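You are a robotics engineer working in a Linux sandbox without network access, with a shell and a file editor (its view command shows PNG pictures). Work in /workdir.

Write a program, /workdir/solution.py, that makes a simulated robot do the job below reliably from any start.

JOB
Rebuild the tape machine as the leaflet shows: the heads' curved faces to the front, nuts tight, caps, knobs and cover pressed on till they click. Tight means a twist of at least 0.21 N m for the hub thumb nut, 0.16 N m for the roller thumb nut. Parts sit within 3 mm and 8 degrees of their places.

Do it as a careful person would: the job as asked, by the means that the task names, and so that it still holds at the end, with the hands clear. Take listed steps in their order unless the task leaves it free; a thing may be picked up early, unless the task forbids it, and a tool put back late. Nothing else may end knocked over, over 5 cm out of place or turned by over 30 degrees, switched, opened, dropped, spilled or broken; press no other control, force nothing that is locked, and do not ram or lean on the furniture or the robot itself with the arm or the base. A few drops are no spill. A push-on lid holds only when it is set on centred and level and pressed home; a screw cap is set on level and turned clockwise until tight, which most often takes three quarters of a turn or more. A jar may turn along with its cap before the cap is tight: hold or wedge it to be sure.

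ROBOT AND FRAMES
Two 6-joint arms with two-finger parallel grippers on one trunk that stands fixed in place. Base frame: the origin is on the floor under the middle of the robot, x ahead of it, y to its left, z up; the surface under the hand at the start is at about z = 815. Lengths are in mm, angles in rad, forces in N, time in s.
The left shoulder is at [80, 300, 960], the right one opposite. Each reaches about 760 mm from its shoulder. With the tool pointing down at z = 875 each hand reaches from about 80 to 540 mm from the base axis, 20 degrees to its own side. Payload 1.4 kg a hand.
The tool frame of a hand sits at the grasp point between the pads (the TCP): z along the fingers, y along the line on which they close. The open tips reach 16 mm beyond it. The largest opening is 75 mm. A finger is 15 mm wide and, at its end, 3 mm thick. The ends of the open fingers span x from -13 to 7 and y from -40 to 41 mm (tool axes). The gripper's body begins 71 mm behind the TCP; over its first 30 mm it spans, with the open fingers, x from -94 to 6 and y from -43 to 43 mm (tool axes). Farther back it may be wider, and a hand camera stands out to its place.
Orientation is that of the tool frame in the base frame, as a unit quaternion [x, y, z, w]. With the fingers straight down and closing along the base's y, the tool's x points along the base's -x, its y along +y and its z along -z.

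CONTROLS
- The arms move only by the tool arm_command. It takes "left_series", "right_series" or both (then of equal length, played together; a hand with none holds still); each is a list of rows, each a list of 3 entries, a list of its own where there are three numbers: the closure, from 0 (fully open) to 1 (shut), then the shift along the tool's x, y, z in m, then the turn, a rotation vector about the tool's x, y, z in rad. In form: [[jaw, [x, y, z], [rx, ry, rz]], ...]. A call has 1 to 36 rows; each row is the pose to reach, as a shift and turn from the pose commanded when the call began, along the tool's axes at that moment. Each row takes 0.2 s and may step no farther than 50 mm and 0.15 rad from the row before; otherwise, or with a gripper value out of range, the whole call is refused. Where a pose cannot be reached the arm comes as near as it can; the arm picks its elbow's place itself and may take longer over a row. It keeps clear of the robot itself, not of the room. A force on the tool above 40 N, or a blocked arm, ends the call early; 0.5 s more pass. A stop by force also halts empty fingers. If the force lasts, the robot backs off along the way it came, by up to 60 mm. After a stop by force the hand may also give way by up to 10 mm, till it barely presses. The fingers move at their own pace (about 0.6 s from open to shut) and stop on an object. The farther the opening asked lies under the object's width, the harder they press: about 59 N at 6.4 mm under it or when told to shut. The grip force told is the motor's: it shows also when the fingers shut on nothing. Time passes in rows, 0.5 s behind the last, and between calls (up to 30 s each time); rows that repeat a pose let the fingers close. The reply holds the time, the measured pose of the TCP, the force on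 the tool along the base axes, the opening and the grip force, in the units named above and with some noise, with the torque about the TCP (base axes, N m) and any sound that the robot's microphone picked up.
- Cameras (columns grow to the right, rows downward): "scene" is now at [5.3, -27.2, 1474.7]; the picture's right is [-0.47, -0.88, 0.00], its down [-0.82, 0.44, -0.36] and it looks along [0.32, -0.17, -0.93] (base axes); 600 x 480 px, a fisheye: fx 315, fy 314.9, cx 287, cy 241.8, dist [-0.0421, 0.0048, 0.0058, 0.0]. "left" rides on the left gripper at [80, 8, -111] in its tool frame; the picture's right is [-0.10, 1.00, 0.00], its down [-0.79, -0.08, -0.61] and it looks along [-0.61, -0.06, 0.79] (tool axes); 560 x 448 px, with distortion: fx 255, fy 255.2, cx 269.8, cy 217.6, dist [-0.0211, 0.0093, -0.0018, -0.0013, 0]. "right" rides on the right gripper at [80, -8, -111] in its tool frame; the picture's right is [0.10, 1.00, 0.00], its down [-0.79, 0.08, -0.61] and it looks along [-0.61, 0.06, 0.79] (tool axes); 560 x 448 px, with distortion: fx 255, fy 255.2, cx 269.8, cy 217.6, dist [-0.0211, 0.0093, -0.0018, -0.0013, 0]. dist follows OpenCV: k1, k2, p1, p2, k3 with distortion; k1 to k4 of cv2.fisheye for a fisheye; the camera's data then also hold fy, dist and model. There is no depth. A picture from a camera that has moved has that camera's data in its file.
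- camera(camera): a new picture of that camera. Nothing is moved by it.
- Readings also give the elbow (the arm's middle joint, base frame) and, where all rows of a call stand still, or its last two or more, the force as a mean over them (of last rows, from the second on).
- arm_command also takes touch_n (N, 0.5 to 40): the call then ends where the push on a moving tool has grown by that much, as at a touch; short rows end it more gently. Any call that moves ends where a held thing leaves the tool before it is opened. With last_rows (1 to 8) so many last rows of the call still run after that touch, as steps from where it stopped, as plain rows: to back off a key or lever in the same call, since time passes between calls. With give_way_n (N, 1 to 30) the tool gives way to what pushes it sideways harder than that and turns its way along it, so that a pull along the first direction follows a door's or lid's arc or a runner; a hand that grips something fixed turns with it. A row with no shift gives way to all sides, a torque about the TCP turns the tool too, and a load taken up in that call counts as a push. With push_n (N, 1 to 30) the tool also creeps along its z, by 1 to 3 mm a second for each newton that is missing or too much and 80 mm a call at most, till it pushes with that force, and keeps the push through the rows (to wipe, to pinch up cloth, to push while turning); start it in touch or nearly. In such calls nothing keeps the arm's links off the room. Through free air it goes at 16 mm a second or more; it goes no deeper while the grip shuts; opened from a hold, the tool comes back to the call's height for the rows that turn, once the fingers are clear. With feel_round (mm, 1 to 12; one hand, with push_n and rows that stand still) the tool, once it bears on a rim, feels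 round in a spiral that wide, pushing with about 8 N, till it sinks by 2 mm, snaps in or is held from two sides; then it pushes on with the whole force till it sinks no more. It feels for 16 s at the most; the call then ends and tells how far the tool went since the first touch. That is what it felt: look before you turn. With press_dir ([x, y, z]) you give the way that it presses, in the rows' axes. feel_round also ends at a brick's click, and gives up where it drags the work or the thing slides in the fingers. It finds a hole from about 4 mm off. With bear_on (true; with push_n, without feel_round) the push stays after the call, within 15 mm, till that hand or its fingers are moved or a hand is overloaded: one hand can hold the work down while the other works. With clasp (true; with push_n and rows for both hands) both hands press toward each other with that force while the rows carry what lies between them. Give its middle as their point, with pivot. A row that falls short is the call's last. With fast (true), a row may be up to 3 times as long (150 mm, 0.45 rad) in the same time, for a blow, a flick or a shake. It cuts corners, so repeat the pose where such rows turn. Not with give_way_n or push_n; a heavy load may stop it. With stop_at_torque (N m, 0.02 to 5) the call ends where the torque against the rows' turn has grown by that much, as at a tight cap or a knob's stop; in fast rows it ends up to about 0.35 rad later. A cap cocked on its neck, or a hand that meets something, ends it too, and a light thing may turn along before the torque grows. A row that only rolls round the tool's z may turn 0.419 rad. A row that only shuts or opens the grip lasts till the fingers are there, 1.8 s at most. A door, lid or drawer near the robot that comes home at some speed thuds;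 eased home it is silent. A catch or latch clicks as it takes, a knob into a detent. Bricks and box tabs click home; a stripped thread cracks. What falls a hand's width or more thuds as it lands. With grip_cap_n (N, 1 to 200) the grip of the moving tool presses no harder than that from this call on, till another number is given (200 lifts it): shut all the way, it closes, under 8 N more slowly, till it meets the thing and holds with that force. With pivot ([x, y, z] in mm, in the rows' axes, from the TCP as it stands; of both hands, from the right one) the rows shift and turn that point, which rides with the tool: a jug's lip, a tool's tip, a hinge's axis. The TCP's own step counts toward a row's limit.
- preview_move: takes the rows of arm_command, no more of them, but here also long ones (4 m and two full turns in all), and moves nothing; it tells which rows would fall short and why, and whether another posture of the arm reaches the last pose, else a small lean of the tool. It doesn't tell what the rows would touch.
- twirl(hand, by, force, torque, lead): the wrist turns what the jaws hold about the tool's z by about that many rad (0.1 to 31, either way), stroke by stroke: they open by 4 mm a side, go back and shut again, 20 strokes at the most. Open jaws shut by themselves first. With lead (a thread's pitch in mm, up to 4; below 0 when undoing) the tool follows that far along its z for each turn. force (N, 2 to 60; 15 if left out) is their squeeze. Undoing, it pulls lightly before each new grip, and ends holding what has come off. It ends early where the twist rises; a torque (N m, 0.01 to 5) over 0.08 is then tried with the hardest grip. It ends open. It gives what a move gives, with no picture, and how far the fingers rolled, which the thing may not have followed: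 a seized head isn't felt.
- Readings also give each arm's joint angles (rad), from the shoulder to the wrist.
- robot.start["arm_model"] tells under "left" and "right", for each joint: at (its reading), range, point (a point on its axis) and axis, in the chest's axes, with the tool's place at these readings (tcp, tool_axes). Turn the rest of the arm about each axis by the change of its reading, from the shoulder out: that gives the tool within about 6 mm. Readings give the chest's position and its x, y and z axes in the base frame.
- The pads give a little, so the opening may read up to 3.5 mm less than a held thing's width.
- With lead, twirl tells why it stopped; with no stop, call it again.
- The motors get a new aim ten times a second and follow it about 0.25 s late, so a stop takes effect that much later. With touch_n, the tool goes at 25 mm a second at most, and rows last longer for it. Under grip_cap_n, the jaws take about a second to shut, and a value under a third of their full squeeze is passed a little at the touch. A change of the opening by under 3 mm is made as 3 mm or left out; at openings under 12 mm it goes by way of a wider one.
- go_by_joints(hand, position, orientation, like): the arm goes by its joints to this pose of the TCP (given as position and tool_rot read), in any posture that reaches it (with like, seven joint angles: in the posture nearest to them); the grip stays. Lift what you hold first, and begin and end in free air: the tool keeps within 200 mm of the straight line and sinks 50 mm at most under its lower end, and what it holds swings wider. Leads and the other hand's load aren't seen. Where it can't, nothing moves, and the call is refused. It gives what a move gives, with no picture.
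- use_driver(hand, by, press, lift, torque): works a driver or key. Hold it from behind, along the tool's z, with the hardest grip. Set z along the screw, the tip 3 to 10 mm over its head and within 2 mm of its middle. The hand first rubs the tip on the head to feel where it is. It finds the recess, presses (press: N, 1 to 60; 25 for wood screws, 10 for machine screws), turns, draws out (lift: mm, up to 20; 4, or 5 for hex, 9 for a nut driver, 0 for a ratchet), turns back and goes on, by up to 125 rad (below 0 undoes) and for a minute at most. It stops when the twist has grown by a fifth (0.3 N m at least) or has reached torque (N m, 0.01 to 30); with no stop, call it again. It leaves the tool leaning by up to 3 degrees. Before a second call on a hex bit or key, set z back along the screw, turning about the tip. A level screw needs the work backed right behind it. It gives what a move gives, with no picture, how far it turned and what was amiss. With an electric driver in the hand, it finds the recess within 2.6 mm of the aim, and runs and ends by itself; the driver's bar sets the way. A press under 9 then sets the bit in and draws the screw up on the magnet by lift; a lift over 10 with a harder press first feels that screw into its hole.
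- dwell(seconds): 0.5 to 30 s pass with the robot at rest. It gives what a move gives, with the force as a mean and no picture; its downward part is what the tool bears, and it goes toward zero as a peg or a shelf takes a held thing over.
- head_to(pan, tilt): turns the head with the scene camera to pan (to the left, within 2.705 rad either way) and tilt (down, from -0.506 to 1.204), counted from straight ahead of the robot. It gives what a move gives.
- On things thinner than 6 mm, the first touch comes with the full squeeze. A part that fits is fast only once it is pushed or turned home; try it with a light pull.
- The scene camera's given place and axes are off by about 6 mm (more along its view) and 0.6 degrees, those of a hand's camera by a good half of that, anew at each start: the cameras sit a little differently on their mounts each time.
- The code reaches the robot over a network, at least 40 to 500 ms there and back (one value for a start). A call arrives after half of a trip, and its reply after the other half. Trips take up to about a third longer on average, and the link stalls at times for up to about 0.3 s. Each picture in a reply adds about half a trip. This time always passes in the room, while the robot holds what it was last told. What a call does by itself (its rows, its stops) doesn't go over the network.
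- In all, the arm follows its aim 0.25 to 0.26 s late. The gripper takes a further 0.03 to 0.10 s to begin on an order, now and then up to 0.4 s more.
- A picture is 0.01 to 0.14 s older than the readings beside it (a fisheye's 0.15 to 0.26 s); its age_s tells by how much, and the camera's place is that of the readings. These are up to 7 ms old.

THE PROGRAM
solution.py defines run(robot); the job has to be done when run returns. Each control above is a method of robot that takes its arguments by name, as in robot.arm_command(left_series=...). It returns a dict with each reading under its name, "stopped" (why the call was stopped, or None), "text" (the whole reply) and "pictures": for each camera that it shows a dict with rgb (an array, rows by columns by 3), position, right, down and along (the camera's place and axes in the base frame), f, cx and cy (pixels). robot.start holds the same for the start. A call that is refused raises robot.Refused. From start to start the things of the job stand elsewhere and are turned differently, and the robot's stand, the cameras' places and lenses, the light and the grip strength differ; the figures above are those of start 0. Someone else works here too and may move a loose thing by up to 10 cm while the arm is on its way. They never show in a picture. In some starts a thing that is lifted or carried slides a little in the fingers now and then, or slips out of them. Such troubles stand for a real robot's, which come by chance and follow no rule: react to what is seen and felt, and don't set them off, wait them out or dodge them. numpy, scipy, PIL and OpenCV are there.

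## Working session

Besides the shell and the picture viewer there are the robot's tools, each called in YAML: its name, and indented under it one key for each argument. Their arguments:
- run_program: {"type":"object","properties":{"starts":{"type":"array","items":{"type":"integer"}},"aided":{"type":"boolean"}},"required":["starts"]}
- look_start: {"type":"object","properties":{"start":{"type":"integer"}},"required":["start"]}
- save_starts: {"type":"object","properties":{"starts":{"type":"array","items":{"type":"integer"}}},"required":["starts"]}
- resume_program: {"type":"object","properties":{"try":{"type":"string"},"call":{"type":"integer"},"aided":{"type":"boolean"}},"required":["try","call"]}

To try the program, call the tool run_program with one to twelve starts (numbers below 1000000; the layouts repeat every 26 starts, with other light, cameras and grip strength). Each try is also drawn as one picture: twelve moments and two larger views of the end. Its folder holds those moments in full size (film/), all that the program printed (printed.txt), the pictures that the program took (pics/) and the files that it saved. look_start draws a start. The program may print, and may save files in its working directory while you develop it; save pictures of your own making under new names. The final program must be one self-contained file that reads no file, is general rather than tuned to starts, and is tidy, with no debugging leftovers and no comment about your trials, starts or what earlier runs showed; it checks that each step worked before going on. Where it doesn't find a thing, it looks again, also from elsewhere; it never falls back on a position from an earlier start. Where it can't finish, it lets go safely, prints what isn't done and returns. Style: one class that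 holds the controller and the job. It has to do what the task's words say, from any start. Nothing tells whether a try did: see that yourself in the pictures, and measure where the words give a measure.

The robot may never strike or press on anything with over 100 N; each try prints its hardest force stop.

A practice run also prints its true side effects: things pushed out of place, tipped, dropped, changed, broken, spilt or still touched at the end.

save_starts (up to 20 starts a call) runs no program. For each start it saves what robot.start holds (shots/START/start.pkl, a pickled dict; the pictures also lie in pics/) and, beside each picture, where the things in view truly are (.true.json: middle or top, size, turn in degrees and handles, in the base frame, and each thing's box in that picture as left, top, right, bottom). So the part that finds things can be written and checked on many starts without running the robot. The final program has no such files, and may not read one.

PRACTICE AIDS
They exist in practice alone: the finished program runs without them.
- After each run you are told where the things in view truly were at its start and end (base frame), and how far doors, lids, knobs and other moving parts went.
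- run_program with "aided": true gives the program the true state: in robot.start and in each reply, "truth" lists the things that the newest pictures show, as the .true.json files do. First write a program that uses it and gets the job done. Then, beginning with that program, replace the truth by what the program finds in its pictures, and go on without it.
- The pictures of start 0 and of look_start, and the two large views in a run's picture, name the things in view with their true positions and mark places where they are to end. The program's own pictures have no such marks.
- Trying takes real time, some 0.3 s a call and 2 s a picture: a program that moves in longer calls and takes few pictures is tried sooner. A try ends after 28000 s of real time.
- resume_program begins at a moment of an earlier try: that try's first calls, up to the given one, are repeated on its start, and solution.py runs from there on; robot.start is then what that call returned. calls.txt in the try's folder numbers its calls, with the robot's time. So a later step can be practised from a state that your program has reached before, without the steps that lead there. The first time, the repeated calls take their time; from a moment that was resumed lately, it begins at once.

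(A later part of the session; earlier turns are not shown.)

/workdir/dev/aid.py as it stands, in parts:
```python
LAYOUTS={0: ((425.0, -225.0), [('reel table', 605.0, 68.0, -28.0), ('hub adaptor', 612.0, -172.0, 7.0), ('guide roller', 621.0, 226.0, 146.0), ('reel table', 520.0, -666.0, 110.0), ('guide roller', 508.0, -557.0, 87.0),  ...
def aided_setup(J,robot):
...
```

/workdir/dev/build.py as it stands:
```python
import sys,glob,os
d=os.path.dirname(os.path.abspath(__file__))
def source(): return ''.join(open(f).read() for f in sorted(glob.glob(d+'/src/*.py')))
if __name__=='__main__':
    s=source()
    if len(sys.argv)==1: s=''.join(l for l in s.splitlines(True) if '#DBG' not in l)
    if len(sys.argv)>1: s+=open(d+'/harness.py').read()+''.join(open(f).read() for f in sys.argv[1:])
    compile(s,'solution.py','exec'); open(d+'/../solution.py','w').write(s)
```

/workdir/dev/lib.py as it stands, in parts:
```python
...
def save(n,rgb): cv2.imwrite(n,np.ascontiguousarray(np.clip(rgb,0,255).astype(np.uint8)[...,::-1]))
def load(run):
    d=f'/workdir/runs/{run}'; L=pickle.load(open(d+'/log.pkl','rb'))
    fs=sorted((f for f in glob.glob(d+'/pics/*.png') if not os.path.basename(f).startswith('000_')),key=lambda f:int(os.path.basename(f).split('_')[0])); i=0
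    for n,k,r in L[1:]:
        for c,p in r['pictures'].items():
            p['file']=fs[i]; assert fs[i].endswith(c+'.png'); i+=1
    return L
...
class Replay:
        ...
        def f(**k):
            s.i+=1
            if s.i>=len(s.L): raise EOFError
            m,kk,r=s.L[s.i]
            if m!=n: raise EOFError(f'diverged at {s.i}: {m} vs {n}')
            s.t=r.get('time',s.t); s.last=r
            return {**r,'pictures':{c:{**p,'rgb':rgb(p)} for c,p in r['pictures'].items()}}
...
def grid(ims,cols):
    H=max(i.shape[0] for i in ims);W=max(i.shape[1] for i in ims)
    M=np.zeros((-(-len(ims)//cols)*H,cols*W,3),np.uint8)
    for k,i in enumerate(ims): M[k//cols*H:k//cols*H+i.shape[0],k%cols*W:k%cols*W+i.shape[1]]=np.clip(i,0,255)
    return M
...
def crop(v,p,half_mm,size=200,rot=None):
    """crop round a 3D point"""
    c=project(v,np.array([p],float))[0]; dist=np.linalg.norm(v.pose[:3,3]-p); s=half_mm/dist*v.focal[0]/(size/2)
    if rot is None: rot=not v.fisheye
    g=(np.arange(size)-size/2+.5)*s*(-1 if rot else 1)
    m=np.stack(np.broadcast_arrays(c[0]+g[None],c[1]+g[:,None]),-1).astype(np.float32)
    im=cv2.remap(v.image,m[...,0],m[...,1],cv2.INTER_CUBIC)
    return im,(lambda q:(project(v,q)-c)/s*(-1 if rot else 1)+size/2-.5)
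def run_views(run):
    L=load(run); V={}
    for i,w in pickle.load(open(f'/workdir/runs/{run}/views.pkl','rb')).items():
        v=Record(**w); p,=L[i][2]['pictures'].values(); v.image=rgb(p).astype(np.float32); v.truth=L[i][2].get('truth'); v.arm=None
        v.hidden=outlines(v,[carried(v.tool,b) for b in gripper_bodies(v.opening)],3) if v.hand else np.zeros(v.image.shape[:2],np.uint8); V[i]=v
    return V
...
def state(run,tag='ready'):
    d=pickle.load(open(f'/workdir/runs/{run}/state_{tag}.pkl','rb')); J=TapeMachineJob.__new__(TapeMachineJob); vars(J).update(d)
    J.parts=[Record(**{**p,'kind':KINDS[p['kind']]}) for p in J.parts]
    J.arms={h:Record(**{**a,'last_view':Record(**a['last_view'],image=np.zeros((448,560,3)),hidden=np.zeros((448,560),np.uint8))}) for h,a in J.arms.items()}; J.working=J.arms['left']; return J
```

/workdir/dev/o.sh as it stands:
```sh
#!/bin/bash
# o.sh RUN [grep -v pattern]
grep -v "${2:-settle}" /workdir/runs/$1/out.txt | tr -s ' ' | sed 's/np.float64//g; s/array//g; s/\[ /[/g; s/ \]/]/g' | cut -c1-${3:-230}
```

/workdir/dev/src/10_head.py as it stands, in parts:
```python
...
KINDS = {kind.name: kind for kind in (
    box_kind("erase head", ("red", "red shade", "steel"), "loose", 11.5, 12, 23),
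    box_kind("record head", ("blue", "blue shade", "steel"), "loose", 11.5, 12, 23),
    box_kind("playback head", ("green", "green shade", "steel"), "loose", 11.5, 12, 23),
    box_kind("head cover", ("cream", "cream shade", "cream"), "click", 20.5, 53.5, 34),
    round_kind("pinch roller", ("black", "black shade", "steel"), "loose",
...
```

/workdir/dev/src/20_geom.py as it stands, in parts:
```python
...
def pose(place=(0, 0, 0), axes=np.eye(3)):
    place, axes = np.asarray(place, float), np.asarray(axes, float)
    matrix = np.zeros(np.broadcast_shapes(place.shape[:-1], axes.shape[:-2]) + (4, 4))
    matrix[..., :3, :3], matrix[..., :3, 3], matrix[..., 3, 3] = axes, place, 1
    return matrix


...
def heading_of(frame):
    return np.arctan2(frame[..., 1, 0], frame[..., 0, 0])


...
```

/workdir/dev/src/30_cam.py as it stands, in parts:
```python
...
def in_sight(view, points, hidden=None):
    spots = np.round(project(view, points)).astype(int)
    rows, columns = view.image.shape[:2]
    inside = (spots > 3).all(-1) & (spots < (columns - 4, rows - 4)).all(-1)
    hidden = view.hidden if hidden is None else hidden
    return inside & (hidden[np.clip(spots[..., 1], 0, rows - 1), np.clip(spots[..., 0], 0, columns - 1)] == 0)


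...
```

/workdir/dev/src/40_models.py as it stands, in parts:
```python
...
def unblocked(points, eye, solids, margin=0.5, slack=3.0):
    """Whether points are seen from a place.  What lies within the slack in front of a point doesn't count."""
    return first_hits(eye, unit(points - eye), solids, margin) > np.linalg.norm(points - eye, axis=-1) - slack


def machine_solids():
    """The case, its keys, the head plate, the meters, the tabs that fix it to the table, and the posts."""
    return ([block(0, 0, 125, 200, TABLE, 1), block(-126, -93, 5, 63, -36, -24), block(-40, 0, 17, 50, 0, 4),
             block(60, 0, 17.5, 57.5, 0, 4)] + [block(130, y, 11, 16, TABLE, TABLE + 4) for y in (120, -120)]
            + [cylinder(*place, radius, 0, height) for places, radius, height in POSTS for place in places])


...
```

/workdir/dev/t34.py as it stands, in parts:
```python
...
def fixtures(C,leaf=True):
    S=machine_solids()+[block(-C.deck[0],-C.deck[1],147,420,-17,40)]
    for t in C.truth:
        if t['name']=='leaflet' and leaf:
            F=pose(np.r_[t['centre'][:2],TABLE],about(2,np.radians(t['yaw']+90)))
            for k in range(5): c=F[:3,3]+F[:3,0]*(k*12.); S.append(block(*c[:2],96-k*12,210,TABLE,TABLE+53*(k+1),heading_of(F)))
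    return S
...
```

run_program:
  starts: [2,5,6,9,10,17,18,19,21,23,24,25]
  aided: true

```text
start 2: the program ran to its end; ended at 456 s after 156 calls; force stops 0; side effects: none; picture: runs/024_start2/film.png
truly, at the start (base frame, mm): reel table middle [512.0, -80.0, 747.0], turned 25.0 degrees; hub adaptor middle [409.0, 302.0, 753.0], turned 154.0 degrees; guide roller middle [184.0, 133.0, 750.0], turned 154.0 degrees; reel table middle [513.0, -222.0, 747.0], turned 64.0 degrees; hub adaptor middle [439.0, -400.0, 753.0], turned 98.0 degrees; guide roller middle [520.0, -556.0, 750.0], turned 4.0 degrees; erase head middle [206.0, 190.0, 751.0], turned -122.0 degrees; record head middle [261.0, 203.0, 751.0], turned -64.0 degrees; playback head middle [294.0, 93.0, 751.0], turned -122.0 degrees; capstan sleeve middle [169.0, 14.0, 752.0], turned -9.0 degrees; hub thumb nut middle [415.0, 149.0, 748.0], turned -79.0 degrees; roller cap middle [281.0, 298.0, 747.0], turned -102.0 degrees; level knob middle [193.0, 236.0, 750.0], turned 103.0 degrees; hub thumb nut middle [296.0, -446.0, 748.0], turned -86.0 degrees; roller cap middle [381.0, -536.0, 747.0], turned -86.0 degrees; level knob middle [375.0, -396.0, 750.0], turned -98.0 degrees
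truly, at the end (base frame, mm): reel table middle [512.0, -80.0, 747.0], turned 25.0 degrees; hub adaptor middle [409.0, 302.0, 753.0], turned 154.0 degrees; guide roller middle [184.0, 133.0, 750.0], turned 154.0 degrees; reel table middle [513.0, -222.0, 747.0], turned 64.0 degrees; hub adaptor middle [439.0, -400.0, 753.0], turned 98.0 degrees; guide roller middle [520.0, -556.0, 750.0], turned 4.0 degrees; erase head middle [206.0, 190.0, 751.0], turned -122.0 degrees; record head middle [261.0, 203.0, 751.0], turned -64.0 degrees; playback head middle [294.0, 93.0, 751.0], turned -122.0 degrees; pinch roller middle [273.0, -637.0, 750.0], turned -13.0 degrees; hub thumb nut middle [415.0, 149.0, 748.0], turned -79.0 degrees; roller cap middle [281.0, 298.0, 747.0], turned -102.0 degrees; level knob middle [193.0, 236.0, 750.0], turned 103.0 degrees; hub thumb nut middle [296.0, -446.0, 748.0], turned -86.0 degrees; roller cap middle [381.0, -536.0, 747.0], turned -86.0 degrees; level knob middle [375.0, -396.0, 750.0], turned -98.0 degrees

start 5: the program ran to its end; ended at 80 s after 31 calls; force stops 0; side effects: none; picture: runs/024_start5/film.png
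truly, at the start (base frame, mm): reel table middle [568.0, 401.0, 747.0], turned -30.0 degrees; hub adaptor middle [268.0, 631.0, 753.0], turned 153.0 degrees; guide roller middle [471.0, 645.0, 750.0], turned -2.0 degrees; reel table middle [548.0, -230.0, 747.0], turned 47.0 degrees; hub adaptor middle [270.0, 50.0, 753.0], turned 11.0 degrees; erase head middle [358.0, 484.0, 751.0], turned -103.0 degrees; record head middle [246.0, 303.0, 751.0], turned -150.0 degrees; playback head middle [308.0, 390.0, 751.0], turned -105.0 degrees; capstan sleeve middle [290.0, 560.0, 752.0], turned -124.0 degrees; pinch roller middle [446.0, -302.0, 750.0], turned 168.0 degrees; hub thumb nut middle [456.0, 393.0, 748.0], turned -100.0 degrees; roller cap middle [544.0, 481.0, 747.0], turned -94.0 degrees; level knob middle [422.0, 544.0, 750.0], turned -30.0 degrees; hub thumb nut middle [515.0, -105.0, 748.0], turned -83.0 degrees; roller cap middle [445.0, -228.0, 747.0], turned 136.0 degrees; level knob middle [370.0, -246.0, 750.0], turned -73.0 degrees
truly, at the end (base frame, mm): reel table middle [568.0, 401.0, 747.0], turned -30.0 degrees; hub adaptor middle [268.0, 631.0, 753.0], turned 153.0 degrees; reel table middle [548.0, -230.0, 747.0], turned 47.0 degrees; hub adaptor middle [270.0, 50.0, 753.0], turned 11.0 degrees; guide roller middle [564.0, 178.0, 750.0], turned -101.0 degrees; erase head middle [358.0, 484.0, 751.0], turned -103.0 degrees; record head middle [246.0, 303.0, 751.0], turned -150.0 degrees; playback head middle [308.0, 390.0, 751.0], turned -105.0 degrees; pinch roller middle [446.0, -302.0, 750.0], turned 168.0 degrees; hub thumb nut middle [456.0, 393.0, 748.0], turned -100.0 degrees; roller cap middle [544.0, 481.0, 747.0], turned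 -94.0 degrees; hub thumb nut middle [515.0, -105.0, 748.0], turned -83.0 degrees; roller cap middle [445.0, -228.0, 747.0], turned 136.0 degrees; level knob middle [370.0, -246.0, 750.0], turned -73.0 degrees; head cover middle [267.0, -148.0, 757.0], turned 41.0 degrees; roller thumb nut middle [369.0, -176.0, 748.0], turned -120.0 degrees

start 6: the program ran to its end; ended at 69 s after 27 calls; force stops 0; side effects: none; picture: runs/024_start6/film.png
truly, at the start (base frame, mm): reel table middle [382.0, 550.0, 747.0], turned 102.0 degrees; hub adaptor middle [491.0, 333.0, 753.0], turned 11.0 degrees; guide roller middle [473.0, 419.0, 750.0], turned 137.0 degrees; reel table middle [227.0, -393.0, 747.0], turned -157.0 degrees; hub adaptor middle [582.0, -369.0, 753.0], turned -22.0 degrees; guide roller middle [562.0, -289.0, 750.0], turned 170.0 degrees; erase head middle [252.0, 345.0, 751.0], turned -102.0 degrees; record head middle [222.0, 195.0, 751.0], turned -98.0 degrees; playback head middle [250.0, 265.0, 751.0], turned -75.0 degrees; capstan sleeve middle [528.0, 270.0, 752.0], turned 118.0 degrees; pinch roller middle [245.0, -488.0, 750.0], turned -66.0 degrees; hub thumb nut middle [337.0, 254.0, 748.0], turned -69.0 degrees; roller cap middle [419.0, 325.0, 747.0], turned 8.0 degrees; level knob middle [288.0, 422.0, 750.0], turned -66.0 degrees; hub thumb nut middle [288.0, -238.0, 748.0], turned -2.0 degrees; roller cap middle [301.0, -339.0, 747.0], turned -101.0 degrees
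truly, at the end (base frame, mm): reel table middle [382.0, 550.0, 747.0], turned 102.0 degrees; hub adaptor middle [491.0, 333.0, 753.0], turned 11.0 degrees; guide roller middle [473.0, 419.0, 750.0], turned 137.0 degrees; hub adaptor middle [582.0, -369.0, 753.0], turned -22.0 degrees; guide roller middle [562.0, -289.0, 750.0], turned 170.0 degrees; erase head middle [252.0, 345.0, 751.0], turned -102.0 degrees; record head middle [222.0, 195.0, 751.0], turned -98.0 degrees; playback head middle [250.0, 265.0, 751.0], turned -75.0 degrees; capstan sleeve middle [528.0, 270.0, 752.0], turned 118.0 degrees; pinch roller middle [245.0, -488.0, 750.0], turned -66.0 degrees; hub thumb nut middle [337.0, 254.0, 748.0], turned -69.0 degrees; roller cap middle [419.0, 325.0, 747.0], turned 8.0 degrees; level knob middle [288.0, 422.0, 750.0], turned -66.0 degrees; hub thumb nut middle [288.0, -238.0, 748.0], turned -2.0 degrees; level knob middle [371.0, -313.0, 750.0], turned 39.0 degrees; head cover middle [223.0, -247.0, 757.0], turned -98.0 degrees

start 9: the program ran to its end; ended at 86 s after 31 calls; force stops 0; side effects: none; picture: runs/024_start9/film.png
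truly, at the start (base frame, mm): reel table middle [492.0, 503.0, 747.0], turned -26.0 degrees; hub adaptor middle [635.0, 248.0, 753.0], turned 143.0 degrees; hub adaptor middle [419.0, -561.0, 753.0], turned 176.0 degrees; guide roller middle [729.0, -244.0, 750.0], turned 28.0 degrees; record head middle [379.0, 218.0, 751.0], turned -71.0 degrees; playback head middle [446.0, 206.0, 751.0], turned -69.0 degrees; capstan sleeve middle [367.0, 136.0, 752.0], turned -43.0 degrees; pinch roller middle [581.0, -488.0, 750.0], turned -163.0 degrees; hub thumb nut middle [433.0, 273.0, 748.0], turned 122.0 degrees; level knob middle [385.0, 363.0, 750.0], turned -148.0 degrees; hub thumb nut middle [471.0, -271.0, 748.0], turned 29.0 degrees; roller cap middle [539.0, -350.0, 747.0], turned 90.0 degrees; level knob middle [461.0, -408.0, 750.0], turned -70.0 degrees; head cover middle [397.0, -384.0, 757.0], turned -90.0 degrees; roller thumb nut middle [485.0, -341.0, 748.0], turned -20.0 degrees; tape machine deck rewind key middle [399.0, -73.0, 785.0], slid to -0.0 (shut 0.0, open 2.0)
truly, at the end (base frame, mm): reel table middle [492.0, 503.0, 747.0], turned -26.0 degrees; hub adaptor middle [635.0, 248.0, 753.0], turned 143.0 degrees; guide roller middle [673.0, 5.0, 750.0], turned -136.0 degrees; reel table middle [691.0, -71.0, 747.0], turned 63.0 degrees; guide roller middle [729.0, -244.0, 750.0], turned 28.0 degrees; erase head middle [533.0, 321.0, 751.0], turned 77.0 degrees; record head middle [379.0, 218.0, 751.0], turned -71.0 degrees; playback head middle [446.0, 206.0, 751.0], turned -69.0 degrees; capstan sleeve middle [367.0, 136.0, 752.0], turned -43.0 degrees; pinch roller middle [581.0, -488.0, 750.0], turned -163.0 degrees; hub thumb nut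 middle [433.0, 273.0, 748.0], turned 122.0 degrees; roller cap middle [633.0, 372.0, 747.0], turned -165.0 degrees; level knob middle [385.0, 363.0, 750.0], turned -148.0 degrees; hub thumb nut middle [471.0, -271.0, 748.0], turned 29.0 degrees; roller cap middle [539.0, -350.0, 747.0], turned 90.0 degrees; level knob middle [461.0, -408.0, 750.0], turned -70.0 degrees
truly, parts that move: tape machine deck rewind key slides from 0 (shut) to 2 (open) mm: -0 at the start, -0 to -0 on the way, -0 at the end; tape machine deck record key slides from 0 (shut) to 2 (open) mm: -0 at the start, -0 to -0 on the way, -0 at the end

start 10: the program ran to its end; ended at 75 s after 30 calls; force stops 0; side effects: none; picture: runs/024_start10/film.png
truly, at the start (base frame, mm): reel table middle [476.0, 362.0, 747.0], turned 176.0 degrees; hub adaptor middle [502.0, 479.0, 753.0], turned 61.0 degrees; guide roller middle [320.0, 586.0, 750.0], turned -69.0 degrees; reel table middle [516.0, -295.0, 747.0], turned 92.0 degrees; hub adaptor middle [486.0, -182.0, 753.0], turned -170.0 degrees; guide roller middle [230.0, 61.0, 750.0], turned -57.0 degrees; erase head middle [300.0, 423.0, 751.0], turned -89.0 degrees; record head middle [231.0, 379.0, 751.0], turned -96.0 degrees; playback head middle [284.0, 353.0, 751.0], turned -56.0 degrees; capstan sleeve middle [374.0, 300.0, 752.0], turned -120.0 degrees; pinch roller middle [324.0, -402.0, 750.0], turned 70.0 degrees; hub thumb nut middle [331.0, 291.0, 748.0], turned -93.0 degrees; roller cap middle [413.0, 492.0, 747.0], turned 66.0 degrees; level knob middle [235.0, 459.0, 750.0], turned 169.0 degrees; hub thumb nut middle [370.0, -154.0, 748.0], turned -104.0 degrees; roller cap middle [476.0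, -354.0, 747.0], turned -87.0 degrees
truly, at the end (base frame, mm): reel table middle [476.0, 362.0, 747.0], turned 176.0 degrees; hub adaptor middle [502.0, 479.0, 753.0], turned 61.0 degrees; reel table middle [516.0, -295.0, 747.0], turned 92.0 degrees; hub adaptor middle [486.0, -182.0, 753.0], turned -170.0 degrees; guide roller middle [230.0, 61.0, 750.0], turned -57.0 degrees; erase head middle [300.0, 423.0, 751.0], turned -89.0 degrees; record head middle [231.0, 379.0, 751.0], turned -96.0 degrees; playback head middle [284.0, 353.0, 751.0], turned -56.0 degrees; capstan sleeve middle [374.0, 300.0, 752.0], turned -120.0 degrees; pinch roller middle [324.0, -402.0, 750.0], turned 70.0 degrees; hub thumb nut middle [331.0, 291.0, 748.0], turned -93.0 degrees; roller cap middle [413.0, 492.0, 747.0], turned 66.0 degrees; hub thumb nut middle [370.0, -154.0, 748.0], turned -104.0 degrees; roller cap middle [476.0, -354.0, 747.0], turned -87.0 degrees; level knob middle [394.0, -300.0, 750.0], turned -17.0 degrees; head cover middle [214.0, -254.0, 757.0], turned -94.0 degrees

start 17: the program ran to its end; ended at 90 s after 31 calls; force stops 0; side effects: none; picture: runs/024_start17/film.png
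truly, at the start (base frame, mm): reel table middle [656.0, 255.0, 747.0], turned -16.0 degrees; hub adaptor middle [343.0, 573.0, 753.0], turned 75.0 degrees; guide roller middle [469.0, 640.0, 750.0], turned -107.0 degrees; reel table middle [615.0, -159.0, 747.0], turned 132.0 degrees; hub adaptor middle [347.0, -389.0, 753.0], turned 112.0 degrees; guide roller middle [656.0, -279.0, 750.0], turned 16.0 degrees; erase head middle [352.0, 446.0, 751.0], turned 14.0 degrees; record head middle [428.0, 465.0, 751.0], turned -109.0 degrees; playback head middle [400.0, 396.0, 751.0], turned -110.0 degrees; capstan sleeve middle [311.0, 325.0, 752.0], turned 117.0 degrees; pinch roller middle [591.0, -332.0, 750.0], turned -114.0 degrees; hub thumb nut middle [508.0, 406.0, 748.0], turned -72.0 degrees; roller cap middle [404.0, 522.0, 747.0], turned -79.0 degrees; level knob middle [307.0, 496.0, 750.0], turned -118.0 degrees; hub thumb nut middle [419.0, -158.0, 748.0], turned -90.0 degrees; roller cap middle [437.0, -268.0, 747.0], turned -107.0 degrees
truly, at the end (base frame, mm): reel table middle [656.0, 255.0, 747.0], turned -16.0 degrees; hub adaptor middle [343.0, 573.0, 753.0], turned 75.0 degrees; guide roller middle [469.0, 640.0, 750.0], turned -107.0 degrees; reel table middle [615.0, -159.0, 747.0], turned 132.0 degrees; hub adaptor middle [347.0, -389.0, 753.0], turned 112.0 degrees; guide roller middle [656.0, -279.0, 750.0], turned 16.0 degrees; playback head middle [400.0, 396.0, 751.0], turned -110.0 degrees; capstan sleeve middle [311.0, 325.0, 752.0], turned 117.0 degrees; pinch roller middle [591.0, -332.0, 750.0], turned -114.0 degrees; hub thumb nut middle [419.0, -158.0, 748.0], turned -90.0 degrees; roller cap middle [437.0, -268.0, 747.0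], turned -107.0 degrees; level knob middle [314.0, -288.0, 750.0], turned -86.0 degrees; head cover middle [328.0, -141.0, 757.0], turned -94.0 degrees; roller thumb nut middle [416.0, -218.0, 748.0], turned -80.0 degrees; leaflet middle [831.0, 126.0, 873.0], turned -87.0 degrees

start 18: the program ran to its end; ended at 72 s after 27 calls; force stops 0; side effects: none; picture: runs/024_start18/film.png
truly, at the start (base frame, mm): reel table middle [628.0, 219.0, 747.0], turned 68.0 degrees; hub adaptor middle [655.0, 367.0, 753.0], turned 44.0 degrees; guide roller middle [590.0, 291.0, 750.0], turned -153.0 degrees; reel table middle [636.0, 74.0, 747.0], turned 148.0 degrees; hub adaptor middle [625.0, -377.0, 753.0], turned -13.0 degrees; guide roller middle [482.0, -321.0, 750.0], turned -170.0 degrees; erase head middle [283.0, 388.0, 751.0], turned 166.0 degrees; record head middle [259.0, 261.0, 751.0], turned 101.0 degrees; playback head middle [388.0, 305.0, 751.0], turned -98.0 degrees; capstan sleeve middle [548.0, 549.0, 752.0], turned 8.0 degrees; pinch roller middle [396.0, -397.0, 750.0], turned 32.0 degrees; hub thumb nut middle [496.0, 367.0, 748.0], turned -11.0 degrees; roller cap middle [443.0, 432.0, 747.0], turned -118.0 degrees; level knob middle [340.0, 375.0, 750.0], turned 17.0 degrees; hub thumb nut middle [504.0, -179.0, 748.0], turned -53.0 degrees; roller cap middle [540.0, -316.0, 747.0], turned 116.0 degrees
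truly, at the end (base frame, mm): reel table middle [628.0, 219.0, 747.0], turned 68.0 degrees; hub adaptor middle [655.0, 367.0, 753.0], turned 44.0 degrees; reel table middle [636.0, 74.0, 747.0], turned 148.0 degrees; hub adaptor middle [625.0, -377.0, 753.0], turned -13.0 degrees; guide roller middle [482.0, -321.0, 750.0], turned -170.0 degrees; erase head middle [283.0, 388.0, 751.0], turned 166.0 degrees; record head middle [259.0, 261.0, 751.0], turned 101.0 degrees; playback head middle [388.0, 305.0, 751.0], turned -98.0 degrees; capstan sleeve middle [548.0, 549.0, 752.0], turned 8.0 degrees; hub thumb nut middle [496.0, 367.0, 748.0], turned -11.0 degrees; roller cap middle [443.0, 432.0, 747.0], turned -118.0 degrees; level knob middle [340.0, 375.0, 750.0], turned 17.0 degrees; hub thumb nut middle [504.0, -179.0, 748.0], turned -53.0 degrees; roller cap middle [540.0, -316.0, 747.0], turned 116.0 degrees; level knob middle [370.0, -256.0, 750.0], turned -83.0 degrees; head cover middle [281.0, -218.0, 757.0], turned -73.0 degrees

start 19: the program ran to its end; ended at 94 s after 37 calls; force stops 0; side effects: none; picture: runs/024_start19/film.png
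truly, at the start (base frame, mm): hub adaptor middle [492.0, 577.0, 753.0], turned 0.0 degrees; guide roller middle [417.0, 688.0, 750.0], turned 16.0 degrees; reel table middle [655.0, 70.0, 747.0], turned 64.0 degrees; hub adaptor middle [315.0, 98.0, 753.0], turned -153.0 degrees; guide roller middle [334.0, -174.0, 750.0], turned 141.0 degrees; erase head middle [422.0, 534.0, 751.0], turned -116.0 degrees; record head middle [319.0, 529.0, 751.0], turned -75.0 degrees; playback head middle [348.0, 461.0, 751.0], turned 159.0 degrees; capstan sleeve middle [304.0, 617.0, 752.0], turned 147.0 degrees; hub thumb nut middle [570.0, 461.0, 748.0], turned -115.0 degrees; level knob middle [364.0, 581.0, 750.0], turned -71.0 degrees; hub thumb nut middle [584.0, -75.0, 748.0], turned -125.0 degrees; roller cap middle [570.0, -147.0, 747.0], turned -53.0 degrees; level knob middle [430.0, -175.0, 750.0], turned -92.0 degrees; head cover middle [367.0, -97.0, 757.0], turned -164.0 degrees; roller thumb nut middle [487.0, -112.0, 748.0], turned -96.0 degrees
truly, at the end (base frame, mm): reel table middle [648.0, 383.0, 747.0], turned -49.0 degrees; hub adaptor middle [492.0, 577.0, 753.0], turned 0.0 degrees; guide roller middle [417.0, 688.0, 750.0], turned 16.0 degrees; reel table middle [655.0, 70.0, 747.0], turned 64.0 degrees; hub adaptor middle [315.0, 98.0, 753.0], turned -153.0 degrees; guide roller middle [334.0, -174.0, 750.0], turned 141.0 degrees; erase head middle [422.0, 534.0, 751.0], turned -116.0 degrees; record head middle [319.0, 529.0, 751.0], turned -75.0 degrees; playback head middle [348.0, 461.0, 751.0], turned 159.0 degrees; capstan sleeve middle [304.0, 617.0, 752.0], turned 147.0 degrees; pinch roller middle [627.0, 286.0, 750.0], turned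 51.0 degrees; level knob middle [364.0, 581.0, 750.0], turned -71.0 degrees; hub thumb nut middle [584.0, -75.0, 748.0], turned -125.0 degrees; level knob middle [430.0, -175.0, 750.0], turned -92.0 degrees; head cover middle [367.0, -97.0, 757.0], turned -164.0 degrees; roller thumb nut middle [487.0, -112.0, 748.0], turned -96.0 degrees
truly, parts that move: tape machine deck rewind key slides from 0 (shut) to 2 (open) mm: -0 at the start, -0 to -0 on the way, -0 at the end; tape machine deck record key slides from 0 (shut) to 2 (open) mm: -0 at the start, -0 to -0 on the way, -0 at the end

start 21: the program ran to its end; ended at 81 s after 31 calls; force stops 0; side effects: none; picture: runs/024_start21/film.png
truly, at the start (base frame, mm): reel table middle [504.0, 239.0, 747.0], turned 118.0 degrees; hub adaptor middle [287.0, 164.0, 753.0], turned 31.0 degrees; guide roller middle [480.0, 12.0, 750.0], turned -44.0 degrees; reel table middle [606.0, -545.0, 747.0], turned 113.0 degrees; guide roller middle [309.0, -602.0, 750.0], turned -58.0 degrees; erase head middle [306.0, 90.0, 751.0], turned 155.0 degrees; record head middle [422.0, 106.0, 751.0], turned -106.0 degrees; playback head middle [323.0, -5.0, 751.0], turned -88.0 degrees; capstan sleeve middle [294.0, -195.0, 752.0], turned 80.0 degrees; pinch roller middle [389.0, -479.0, 750.0], turned -113.0 degrees; hub thumb nut middle [600.0, -59.0, 748.0], turned 82.0 degrees; roller cap middle [420.0, 235.0, 747.0], turned -72.0 degrees; level knob middle [389.0, 180.0, 750.0], turned -107.0 degrees; hub thumb nut middle [519.0, -477.0, 748.0], turned -109.0 degrees; roller cap middle [346.0, -689.0, 747.0], turned -118.0 degrees; level knob middle [277.0, -661.0, 750.0], turned 98.0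 degrees
truly, at the end (base frame, mm): reel table middle [504.0, 239.0, 747.0], turned 118.0 degrees; hub adaptor middle [287.0, 164.0, 753.0], turned 31.0 degrees; guide roller middle [480.0, 12.0, 750.0], turned -44.0 degrees; reel table middle [606.0, -545.0, 747.0], turned 113.0 degrees; hub adaptor middle [584.0, -320.0, 753.0], turned -106.0 degrees; erase head middle [306.0, 90.0, 751.0], turned 155.0 degrees; record head middle [422.0, 106.0, 751.0], turned -106.0 degrees; playback head middle [323.0, -5.0, 751.0], turned -88.0 degrees; capstan sleeve middle [294.0, -195.0, 752.0], turned 80.0 degrees; pinch roller middle [389.0, -479.0, 750.0], turned -113.0 degrees; hub thumb nut middle [600.0, -59.0, 748.0], turned 82.0 degrees; roller cap middle [420.0, 235.0, 747.0], turned -72.0 degrees; level knob middle [389.0, 180.0, 750.0], turned -107.0 degrees; hub thumb nut middle [519.0, -477.0, 748.0], turned -109.0 degrees; level knob middle [277.0, -661.0, 750.0], turned 98.0 degrees; head cover middle [279.0, -496.0, 757.0], turned -109.0 degrees

start 23: the program ran to its end; ended at 481 s after 168 calls; force stops 0; side effects: none; picture: runs/024_start23/film.png
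truly, at the start (base frame, mm): reel table middle [364.0, 139.0, 747.0], turned 111.0 degrees; hub adaptor middle [372.0, 255.0, 753.0], turned -168.0 degrees; guide roller middle [796.0, 403.0, 750.0], turned -179.0 degrees; reel table middle [711.0, 91.0, 747.0], turned 130.0 degrees; hub adaptor middle [385.0, -363.0, 753.0], turned -63.0 degrees; guide roller middle [549.0, -385.0, 750.0], turned -14.0 degrees; erase head middle [359.0, 395.0, 751.0], turned -86.0 degrees; record head middle [374.0, 346.0, 751.0], turned -106.0 degrees; playback head middle [466.0, 358.0, 751.0], turned -71.0 degrees; pinch roller middle [709.0, -417.0, 750.0], turned 149.0 degrees; hub thumb nut middle [545.0, 390.0, 748.0], turned -63.0 degrees; level knob middle [422.0, 469.0, 750.0], turned -15.0 degrees; hub thumb nut middle [634.0, -197.0, 748.0], turned -118.0 degrees; roller cap middle [510.0, -307.0, 747.0], turned 19.0 degrees; level knob middle [556.0, -242.0, 750.0], turned -84.0 degrees; head cover middle [399.0, -259.0, 757.0], turned -91.0 degrees
truly, at the end (base frame, mm): reel table middle [364.0, 139.0, 747.0], turned 111.0 degrees; hub adaptor middle [372.0, 255.0, 753.0], turned -168.0 degrees; reel table middle [711.0, 91.0, 747.0], turned 130.0 degrees; hub adaptor middle [385.0, -363.0, 753.0], turned -63.0 degrees; guide roller middle [549.0, -385.0, 750.0], turned -14.0 degrees; erase head middle [359.0, 395.0, 751.0], turned -86.0 degrees; record head middle [374.0, 346.0, 751.0], turned -106.0 degrees; playback head middle [466.0, 358.0, 751.0], turned -71.0 degrees; capstan sleeve middle [441.0, 280.0, 752.0], turned -172.0 degrees; pinch roller middle [709.0, -417.0, 750.0], turned 149.0 degrees; hub thumb nut middle [545.0, 390.0, 748.0],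 turned -63.0 degrees; roller cap middle [609.0, 349.0, 747.0], turned -154.0 degrees; hub thumb nut middle [634.0, -197.0, 748.0], turned -118.0 degrees; roller cap middle [510.0, -307.0, 747.0], turned 19.0 degrees; level knob middle [556.0, -242.0, 750.0], turned -84.0 degrees; head cover middle [399.0, -259.0, 757.0], turned -91.0 degrees

start 24: the program ran to its end; ended at 63 s after 27 calls; force stops 0; side effects: none; picture: runs/024_start24/film.png
truly, at the start (base frame, mm): reel table middle [621.0, 23.0, 747.0], turned 164.0 degrees; hub adaptor middle [425.0, 277.0, 753.0], turned 155.0 degrees; guide roller middle [293.0, 245.0, 750.0], turned 168.0 degrees; reel table middle [536.0, -670.0, 747.0], turned -130.0 degrees; hub adaptor middle [280.0, -679.0, 753.0], turned -105.0 degrees; guide roller middle [586.0, -476.0, 750.0], turned 72.0 degrees; erase head middle [397.0, 74.0, 751.0], turned -91.0 degrees; record head middle [248.0, 35.0, 751.0], turned -59.0 degrees; playback head middle [340.0, -7.0, 751.0], turned -99.0 degrees; capstan sleeve middle [526.0, 183.0, 752.0], turned 96.0 degrees; pinch roller middle [559.0, -577.0, 750.0], turned 47.0 degrees; hub thumb nut middle [538.0, 4.0, 748.0], turned -106.0 degrees; roller cap middle [323.0, 139.0, 747.0], turned -51.0 degrees; level knob middle [489.0, 113.0, 750.0], turned -114.0 degrees; hub thumb nut middle [525.0, -500.0, 748.0], turned -68.0 degrees; roller cap middle [428.0, -622.0, 747.0], turned 73.0 degrees
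truly, at the end (base frame, mm): reel table middle [621.0, 23.0, 747.0], turned 164.0 degrees; hub adaptor middle [425.0, 277.0, 753.0], turned 155.0 degrees; guide roller middle [293.0, 245.0, 750.0], turned 168.0 degrees; reel table middle [536.0, -670.0, 747.0], turned -130.0 degrees; erase head middle [397.0, 74.0, 751.0], turned -91.0 degrees; record head middle [248.0, 35.0, 751.0], turned -59.0 degrees; playback head middle [340.0, -7.0, 751.0], turned -99.0 degrees; capstan sleeve middle [526.0, 183.0, 752.0], turned 96.0 degrees; pinch roller middle [559.0, -577.0, 750.0], turned 47.0 degrees; hub thumb nut middle [538.0, 4.0, 748.0], turned -106.0 degrees; roller cap middle [323.0, 139.0, 747.0], turned -51.0 degrees; level knob middle [489.0, 113.0, 750.0], turned -114.0 degrees; hub thumb nut middle [525.0, -500.0, 748.0], turned -68.0 degrees; roller cap middle [428.0, -622.0, 747.0], turned 73.0 degrees; level knob middle [442.0, -519.0, 750.0], turned 42.0 degrees; head cover middle [267.0, -549.0, 757.0], turned -78.0 degrees

start 25: the program ran to its end; ended at 76 s after 30 calls; force stops 0; side effects: none; picture: runs/024_start25/film.png
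truly, at the start (base frame, mm): reel table middle [528.0, 603.0, 747.0], turned 18.0 degrees; hub adaptor middle [548.0, 348.0, 753.0], turned 19.0 degrees; guide roller middle [427.0, 414.0, 750.0], turned -126.0 degrees; reel table middle [544.0, -129.0, 747.0], turned -85.0 degrees; hub adaptor middle [601.0, -337.0, 753.0], turned 65.0 degrees; guide roller middle [380.0, -370.0, 750.0], turned -46.0 degrees; erase head middle [356.0, 489.0, 751.0], turned -57.0 degrees; record head middle [245.0, 438.0, 751.0], turned 150.0 degrees; playback head middle [415.0, 338.0, 751.0], turned -76.0 degrees; capstan sleeve middle [193.0, 264.0, 752.0], turned 79.0 degrees; pinch roller middle [233.0, 137.0, 750.0], turned -156.0 degrees; hub thumb nut middle [366.0, 375.0, 748.0], turned -107.0 degrees; roller cap middle [487.0, 485.0, 747.0], turned -92.0 degrees; level knob middle [425.0, 551.0, 750.0], turned -76.0 degrees; hub thumb nut middle [410.0, -179.0, 748.0], turned -105.0 degrees; roller cap middle [490.0, -263.0, 747.0], turned -49.0 degrees
truly, at the end (base frame, mm): hub adaptor middle [548.0, 348.0, 753.0], turned 19.0 degrees; guide roller middle [427.0, 414.0, 750.0], turned -126.0 degrees; reel table middle [544.0, -129.0, 747.0], turned -85.0 degrees; hub adaptor middle [601.0, -337.0, 753.0], turned 65.0 degrees; guide roller middle [380.0, -370.0, 750.0], turned -46.0 degrees; erase head middle [356.0, 489.0, 751.0], turned -57.0 degrees; record head middle [245.0, 438.0, 751.0], turned 150.0 degrees; playback head middle [415.0, 338.0, 751.0], turned -76.0 degrees; capstan sleeve middle [193.0, 264.0, 752.0], turned 79.0 degrees; pinch roller middle [233.0, 137.0, 750.0], turned -156.0 degrees; hub thumb nut middle [366.0, 375.0, 748.0], turned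 -107.0 degrees; hub thumb nut middle [410.0, -179.0, 748.0], turned -105.0 degrees; roller cap middle [490.0, -263.0, 747.0], turned -49.0 degrees; level knob middle [349.0, -228.0, 750.0], turned -135.0 degrees; head cover middle [237.0, -211.0, 757.0], turned -111.0 degrees; roller thumb nut middle [345.0, -106.0, 748.0], turned -95.0 degrees
```

```bash
cd /workdir/dev; for n in 2 5 6 9 10 17 18 19 21 23 24 25; do echo "-- $n"; ./o.sh 024_start$n 'REAL' 260 | grep -v "search.* [0-9][0-9] [0-9]*$" | head -9; done; du -sh ../runs/024*|tail -3
```

```text
-- 2
READY 66.0 2 MISS guide roller[-140 261]; MISS capstan sleeve[-155 142]; MISS head cover[-141 -349]; EXTRA head cover[-138 -316]
 search ['capstan sleeve', 'guide roller'] 0 3676
 search ['capstan sleeve', 'guide roller'] 1 2166
 search ['capstan sleeve', 'guide roller'] 2 2164
 search ['capstan sleeve', 'guide roller'] 3 4408
 search ['capstan sleeve', 'guide roller'] 4 4327
 search ['capstan sleeve', 'guide roller'] 5 3161
 search ['capstan sleeve', 'guide roller'] 6 3161
 search ['capstan sleeve', 'guide roller'] 7 2086
-- 5
READY 63.2 5 MISS reel table[144 229]; MISS hub thumb nut[32 221]; MISS head cover[-157 -320]; EXTRA head cover[-137 -302]
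 search ['guide roller', 'reel table', 'hub thumb nut'] 0 2709
STOCK 79.4 MISS head cover[-157 -320]; EXTRA head cover[-137 -302]; EXTRA guide roller[140 7]; EXTRA level knob[134 -38]; EXTRA hub thumb nut[137 66]; EXTRA level knob[136 -89]
-- 6
READY 68.1 6 
STOCK 68.1 
-- 9
READY 69.4 9 MISS reel table[167 -43]
 search ['guide roller', 'reel table'] 0 3956
 search ['guide roller', 'reel table'] 1 2241
STOCK 85.3 EXTRA guide roller[148 33]
-- 10
READY 63.6 10 capstan sleeve->roller thumb nut; MISS hub thumb nut[-43 219]
 search ['capstan sleeve', 'hub thumb nut'] 0 3899
STOCK 74.7 
-- 17
READY 73.3 17 MISS reel table[182 133]
 search ['reel table'] 0 1950
STOCK 89.4 
-- 18
READY 71.6 18 
STOCK 71.6 
-- 19
READY 64.2 19 MISS reel table[181 -152]; MISS hub thumb nut[96 239]; MISS reel table[174 161]; MISS pinch roller[153 64]; EXTRA hub thumb nut[-44 -214]; EXTRA hub thumb nut[0 -212]
 search ['pinch roller', 'reel table'] 0 2336
 search ['pinch roller', 'reel table'] 1 2053
 search ['pinch roller', 'reel table'] 2 2053
 search ['pinch roller', 'reel table'] 3 2051
STOCK 94.0 MISS hub thumb nut[96 239]; EXTRA hub thumb nut[-40 -213]; EXTRA hub thumb nut[0 -212]; EXTRA level knob[135 18]; EXTRA level knob[134 -64]
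-- 21
READY 65.8 21 MISS hub thumb nut[176 169]; MISS hub thumb nut[95 -249]; MISS hub adaptor[160 -92]
 search ['hub adaptor', 'hub thumb nut'] 0 3140
 search ['hub adaptor', 'hub thumb nut'] 1 1591
STOCK 80.7 EXTRA level knob[134 93]
-- 23
READY 63.0 23 MISS reel table[187 19]; pinch roller->hub thumb nut; MISS capstan sleeve[-83 208]
 search ['pinch roller', 'capstan sleeve', 'reel table'] 0 1960
 search ['capstan sleeve', 'reel table'] 1 1960
 search ['capstan sleeve'] 2 464
 search ['capstan sleeve'] 3 456
 search ['capstan sleeve'] 4 207
 search ['capstan sleeve'] 5 143
 search ['capstan sleeve'] 6 143
 search ['capstan sleeve'] 7 143
-- 24
READY 62.6 0 MISS reel table[181 296]; MISS hub adaptor[188 56]; MISS guide roller[197 454]; off reel table 14; MISS guide roller[84 -329]; erase head->level knob; record head->erase head; MISS playback head[-169 200]; MISS capstan sleeve[-105 483]; MISS hub t
STOCK 62.6 MISS reel table[181 296]; MISS hub adaptor[188 56]; MISS guide roller[197 454]; off reel table 14; MISS guide roller[84 -329]; erase head->level knob; record head->erase head; MISS playback head[-169 200]; MISS capstan sleeve[-105 483]; MISS hub thu
-- 25
READY 61.1 0 MISS reel table[181 296]; MISS hub adaptor[188 56]; MISS guide roller[197 454]; MISS reel table[96 -438]; MISS guide roller[84 -329]; MISS erase head[47 343]; MISS record head[-17 323]; MISS playback head[-169 200]; MISS capstan sleeve[-105 483]; 
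 search ['playback head'] 0 3660
STOCK 75.3 MISS reel table[181 296]; MISS hub adaptor[188 56]; MISS guide roller[197 454]; MISS reel table[96 -438]; MISS guide roller[84 -329]; MISS erase head[47 343]; MISS record head[-17 323]; MISS playback head[-169 200]; MISS capstan sleeve[-105 483]; of
12M	../runs/024_start5
11M	../runs/024_start6
12M	../runs/024_start9
```

```bash
cd /workdir/dev; export OMP_NUM_THREADS=1; cat > t51.py <<'EOF'
from lib import *
exec(open('aid.py').read().split('\n')[0])
for n in (2,5,6,9,10,17,18,19,21,23,24,25):
    L=pickle.load(open(f'/workdir/runs/024_start{n}/log.pkl','rb')); U=[]
    for _,_,r in L:
        for t in r.get('truth') or []:
            if not any(u['name']==t['name'] and np.hypot(*np.subtract(u['centre'],t['centre'])[:2])<8 for u in U): U.append(t)
    key=[u for u in U if 'record key' in u['name']]
    J=state(f'024_start{n}')
    d=LAYOUTS[n][0] if n in LAYOUTS else None
    print(n,d,J.deck[:2,3].round(),[np.array(k['centre'][:2])+(126,144) for k in key],sum(u['name'] in KINDS for u in U),{u['name'] for u in U if u['name'] not in KINDS})
    if n in LAYOUTS:
        T=list(LAYOUTS[n][1])
    else: T=[]; d=tuple(float(25+50*round((x-25)/50)) for x in J.deck[:2,3])
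    for u in U:
        if 'key' not in u['name'] and 'deck' not in u['name'] and not any(t[0]==u['name'] and np.hypot(t[1]-u['centre'][0],t[2]-u['centre'][1])<8 for t in T):
            T.append((u['name'],float(round(u['centre'][0])),float(round(u['centre'][1])),float(round(u['yaw'])))); 
            if n<24: print('   new',T[-1])
    LAYOUTS[n]=(d,T); print('   ',sum(t[0] in KINDS for t in T))
s=open('aid.py').read().split('\n'); s[0]='LAYOUTS='+repr(LAYOUTS); open('aid.py','w').write('\n'.join(s))
print({n:sum(t[0] in KINDS for t in T) for n,(d,T) in LAYOUTS.items()})
EOF
cp aid.py aid_old.py; python3 t51.py
```

```text
2 (325.0, -125.0) [ 323. -124.] [] 18 set()
    19
5 (425.0, 175.0) [427. 161.] [] 19 set()
   new ('guide roller', 564.0, 178.0, -101.0)
    19
6 (375.0, 25.0) [380.  34.] [] 17 set()
    19
9 (525.0, -25.0) [520. -25.] [array([525., -25.])] 19 {'tape machine deck rewind key', 'tape machine deck record key'}
   new ('guide roller', 673.0, 5.0, -136.0)
    19
10 (375.0, 75.0) [384.  73.] [] 18 set()
    19
17 (475.0, 125.0) [479. 128.] [] 16 set()
    19
18 (425.0, 75.0) [423.  60.] [] 17 set()
    19
19 (475.0, 225.0) [486. 223.] [array([475., 225.])] 19 {'tape machine deck rewind key', 'alignment tape spool', 'tape machine deck record key'}
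    19
21 (425.0, -225.0) [ 425. -232.] [] 19 set()
    19
23 (525.0, 75.0) [523.  73.] [] 19 set()
    19
24 None [ 416. -228.] [] 16 set()
    16
25 None [374. 118.] [] 18 set()
    18
{0: 19, 1: 19, 2: 19, 3: 19, 4: 19, 5: 19, 6: 19, 7: 19, 8: 19, 9: 19, 10: 19, 11: 19, 12: 19, 13: 19, 14: 19, 15: 19, 16: 19, 17: 19, 18: 19, 19: 19, 20: 19, 21: 19, 22: 19, 23: 19, 24: 16, 25: 18}
```

```bash
cd /workdir/dev; export OMP_NUM_THREADS=1; cat > t52.py <<'EOF'
from lib import *
exec(open('aid.py').read().split('\n')[0])
d,T=LAYOUTS[24]; T+= [('level knob',442.,-519.,42.),('head cover',267.,-549.,-78.)]
for n in (24,25):
    J=state(f'024_start{n}'); d,T=LAYOUTS[n]
    for p in J.parts:
        c=p.pose[:2,3]+d-(1,3)
        if not any(np.hypot(t[1]-c[0],t[2]-c[1])<20 for t in T): T.append((p.kind.name,float(round(c[0])),float(round(c[1])),float(round(np.degrees(heading_of(p.pose))-90)))); print(n,T[-1])
    print(n,d,len(T),[t[0] for t in T if t[0] not in KINDS],[ (round(f[0]),round(f[1]),round(f[2],2)) for f in J.fixtures[-6:]])
s=open('aid.py').read().split('\n'); s[0]='LAYOUTS='+repr(LAYOUTS); open('aid.py','w').write('\n'.join(s))
ims=[]
def best(run,p,half,k=1):
    V=run_views(run); p=np.array(p,float); o=[]
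    for i,v in V.items():
        if v.deck is None: continue
        if in_sight(v,p[None])[0] and unblocked(p[None],v.pose[:3,3],machine_solids()[:1],0)[0]: o.append((v.focal[0]/np.linalg.norm(v.pose[:3,3]-p),i))
    print(run,len(o),[(round(a,2),b) for a,b in sorted(o)[::-1][:5]])
    for _,i in sorted(o)[::-1][:k]:
        im=np.ascontiguousarray(crop(V[i],p,half,300)[0].clip(0,255).astype(np.uint8)); cv2.putText(im,f'{run} {i}',(2,12),0,.45,(255,255,0),1); ims.append(im)
best('024_start5',(136,-30,-65),140); best('024_start19',(-20,-212,-65),90); best('024_start23',(-83,208,-62),60,3); best('024_start2',(-140,261,-62),80,2); best('024_start2',(-155,142,-62),60,1)
save('m.png',grid(ims,4))
EOF
python3 t52.py
```

```text
24 ('roller thumb nut', 351.0, -598.0, -90.0)
24 (425.0, -225.0) 19 [] [(337, -62, np.float64(-0.03)), (349, -63, np.float64(-0.03)), (361, -63, np.float64(-0.03)), (373, -63, np.float64(-0.03)), (356, -464, 0), (369, 494, 0)]
25 ('roller thumb nut', 344.0, -107.0, -90.0)
25 (375.0, 125.0) 19 [] [(356, -70, np.float64(0.07)), (368, -69, np.float64(0.07)), (380, -68, np.float64(0.07)), (392, -68, np.float64(0.07)), (367, -475, 0), (370, 498, 0)]
024_start5 1 [(np.float64(0.6), 31)]
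024_start19 8 [(np.float64(1.13), 29), (np.float64(1.07), 31), (np.float64(0.81), 25), (np.float64(0.77), 23), (np.float64(0.68), 27)]
024_start23 3 [(np.float64(0.8), 168), (np.float64(0.79), 42), (np.float64(0.79), 84)]
024_start2 16 [(np.float64(0.92), 33), (np.float64(0.7), 48), (np.float64(0.57), 23), (np.float64(0.41), 67), (np.float64(0.41), 11)]
024_start2 17 [(np.float64(0.78), 33), (np.float64(0.73), 27), (np.float64(0.69), 23), (np.float64(0.65), 25), (np.float64(0.42), 150)]
```

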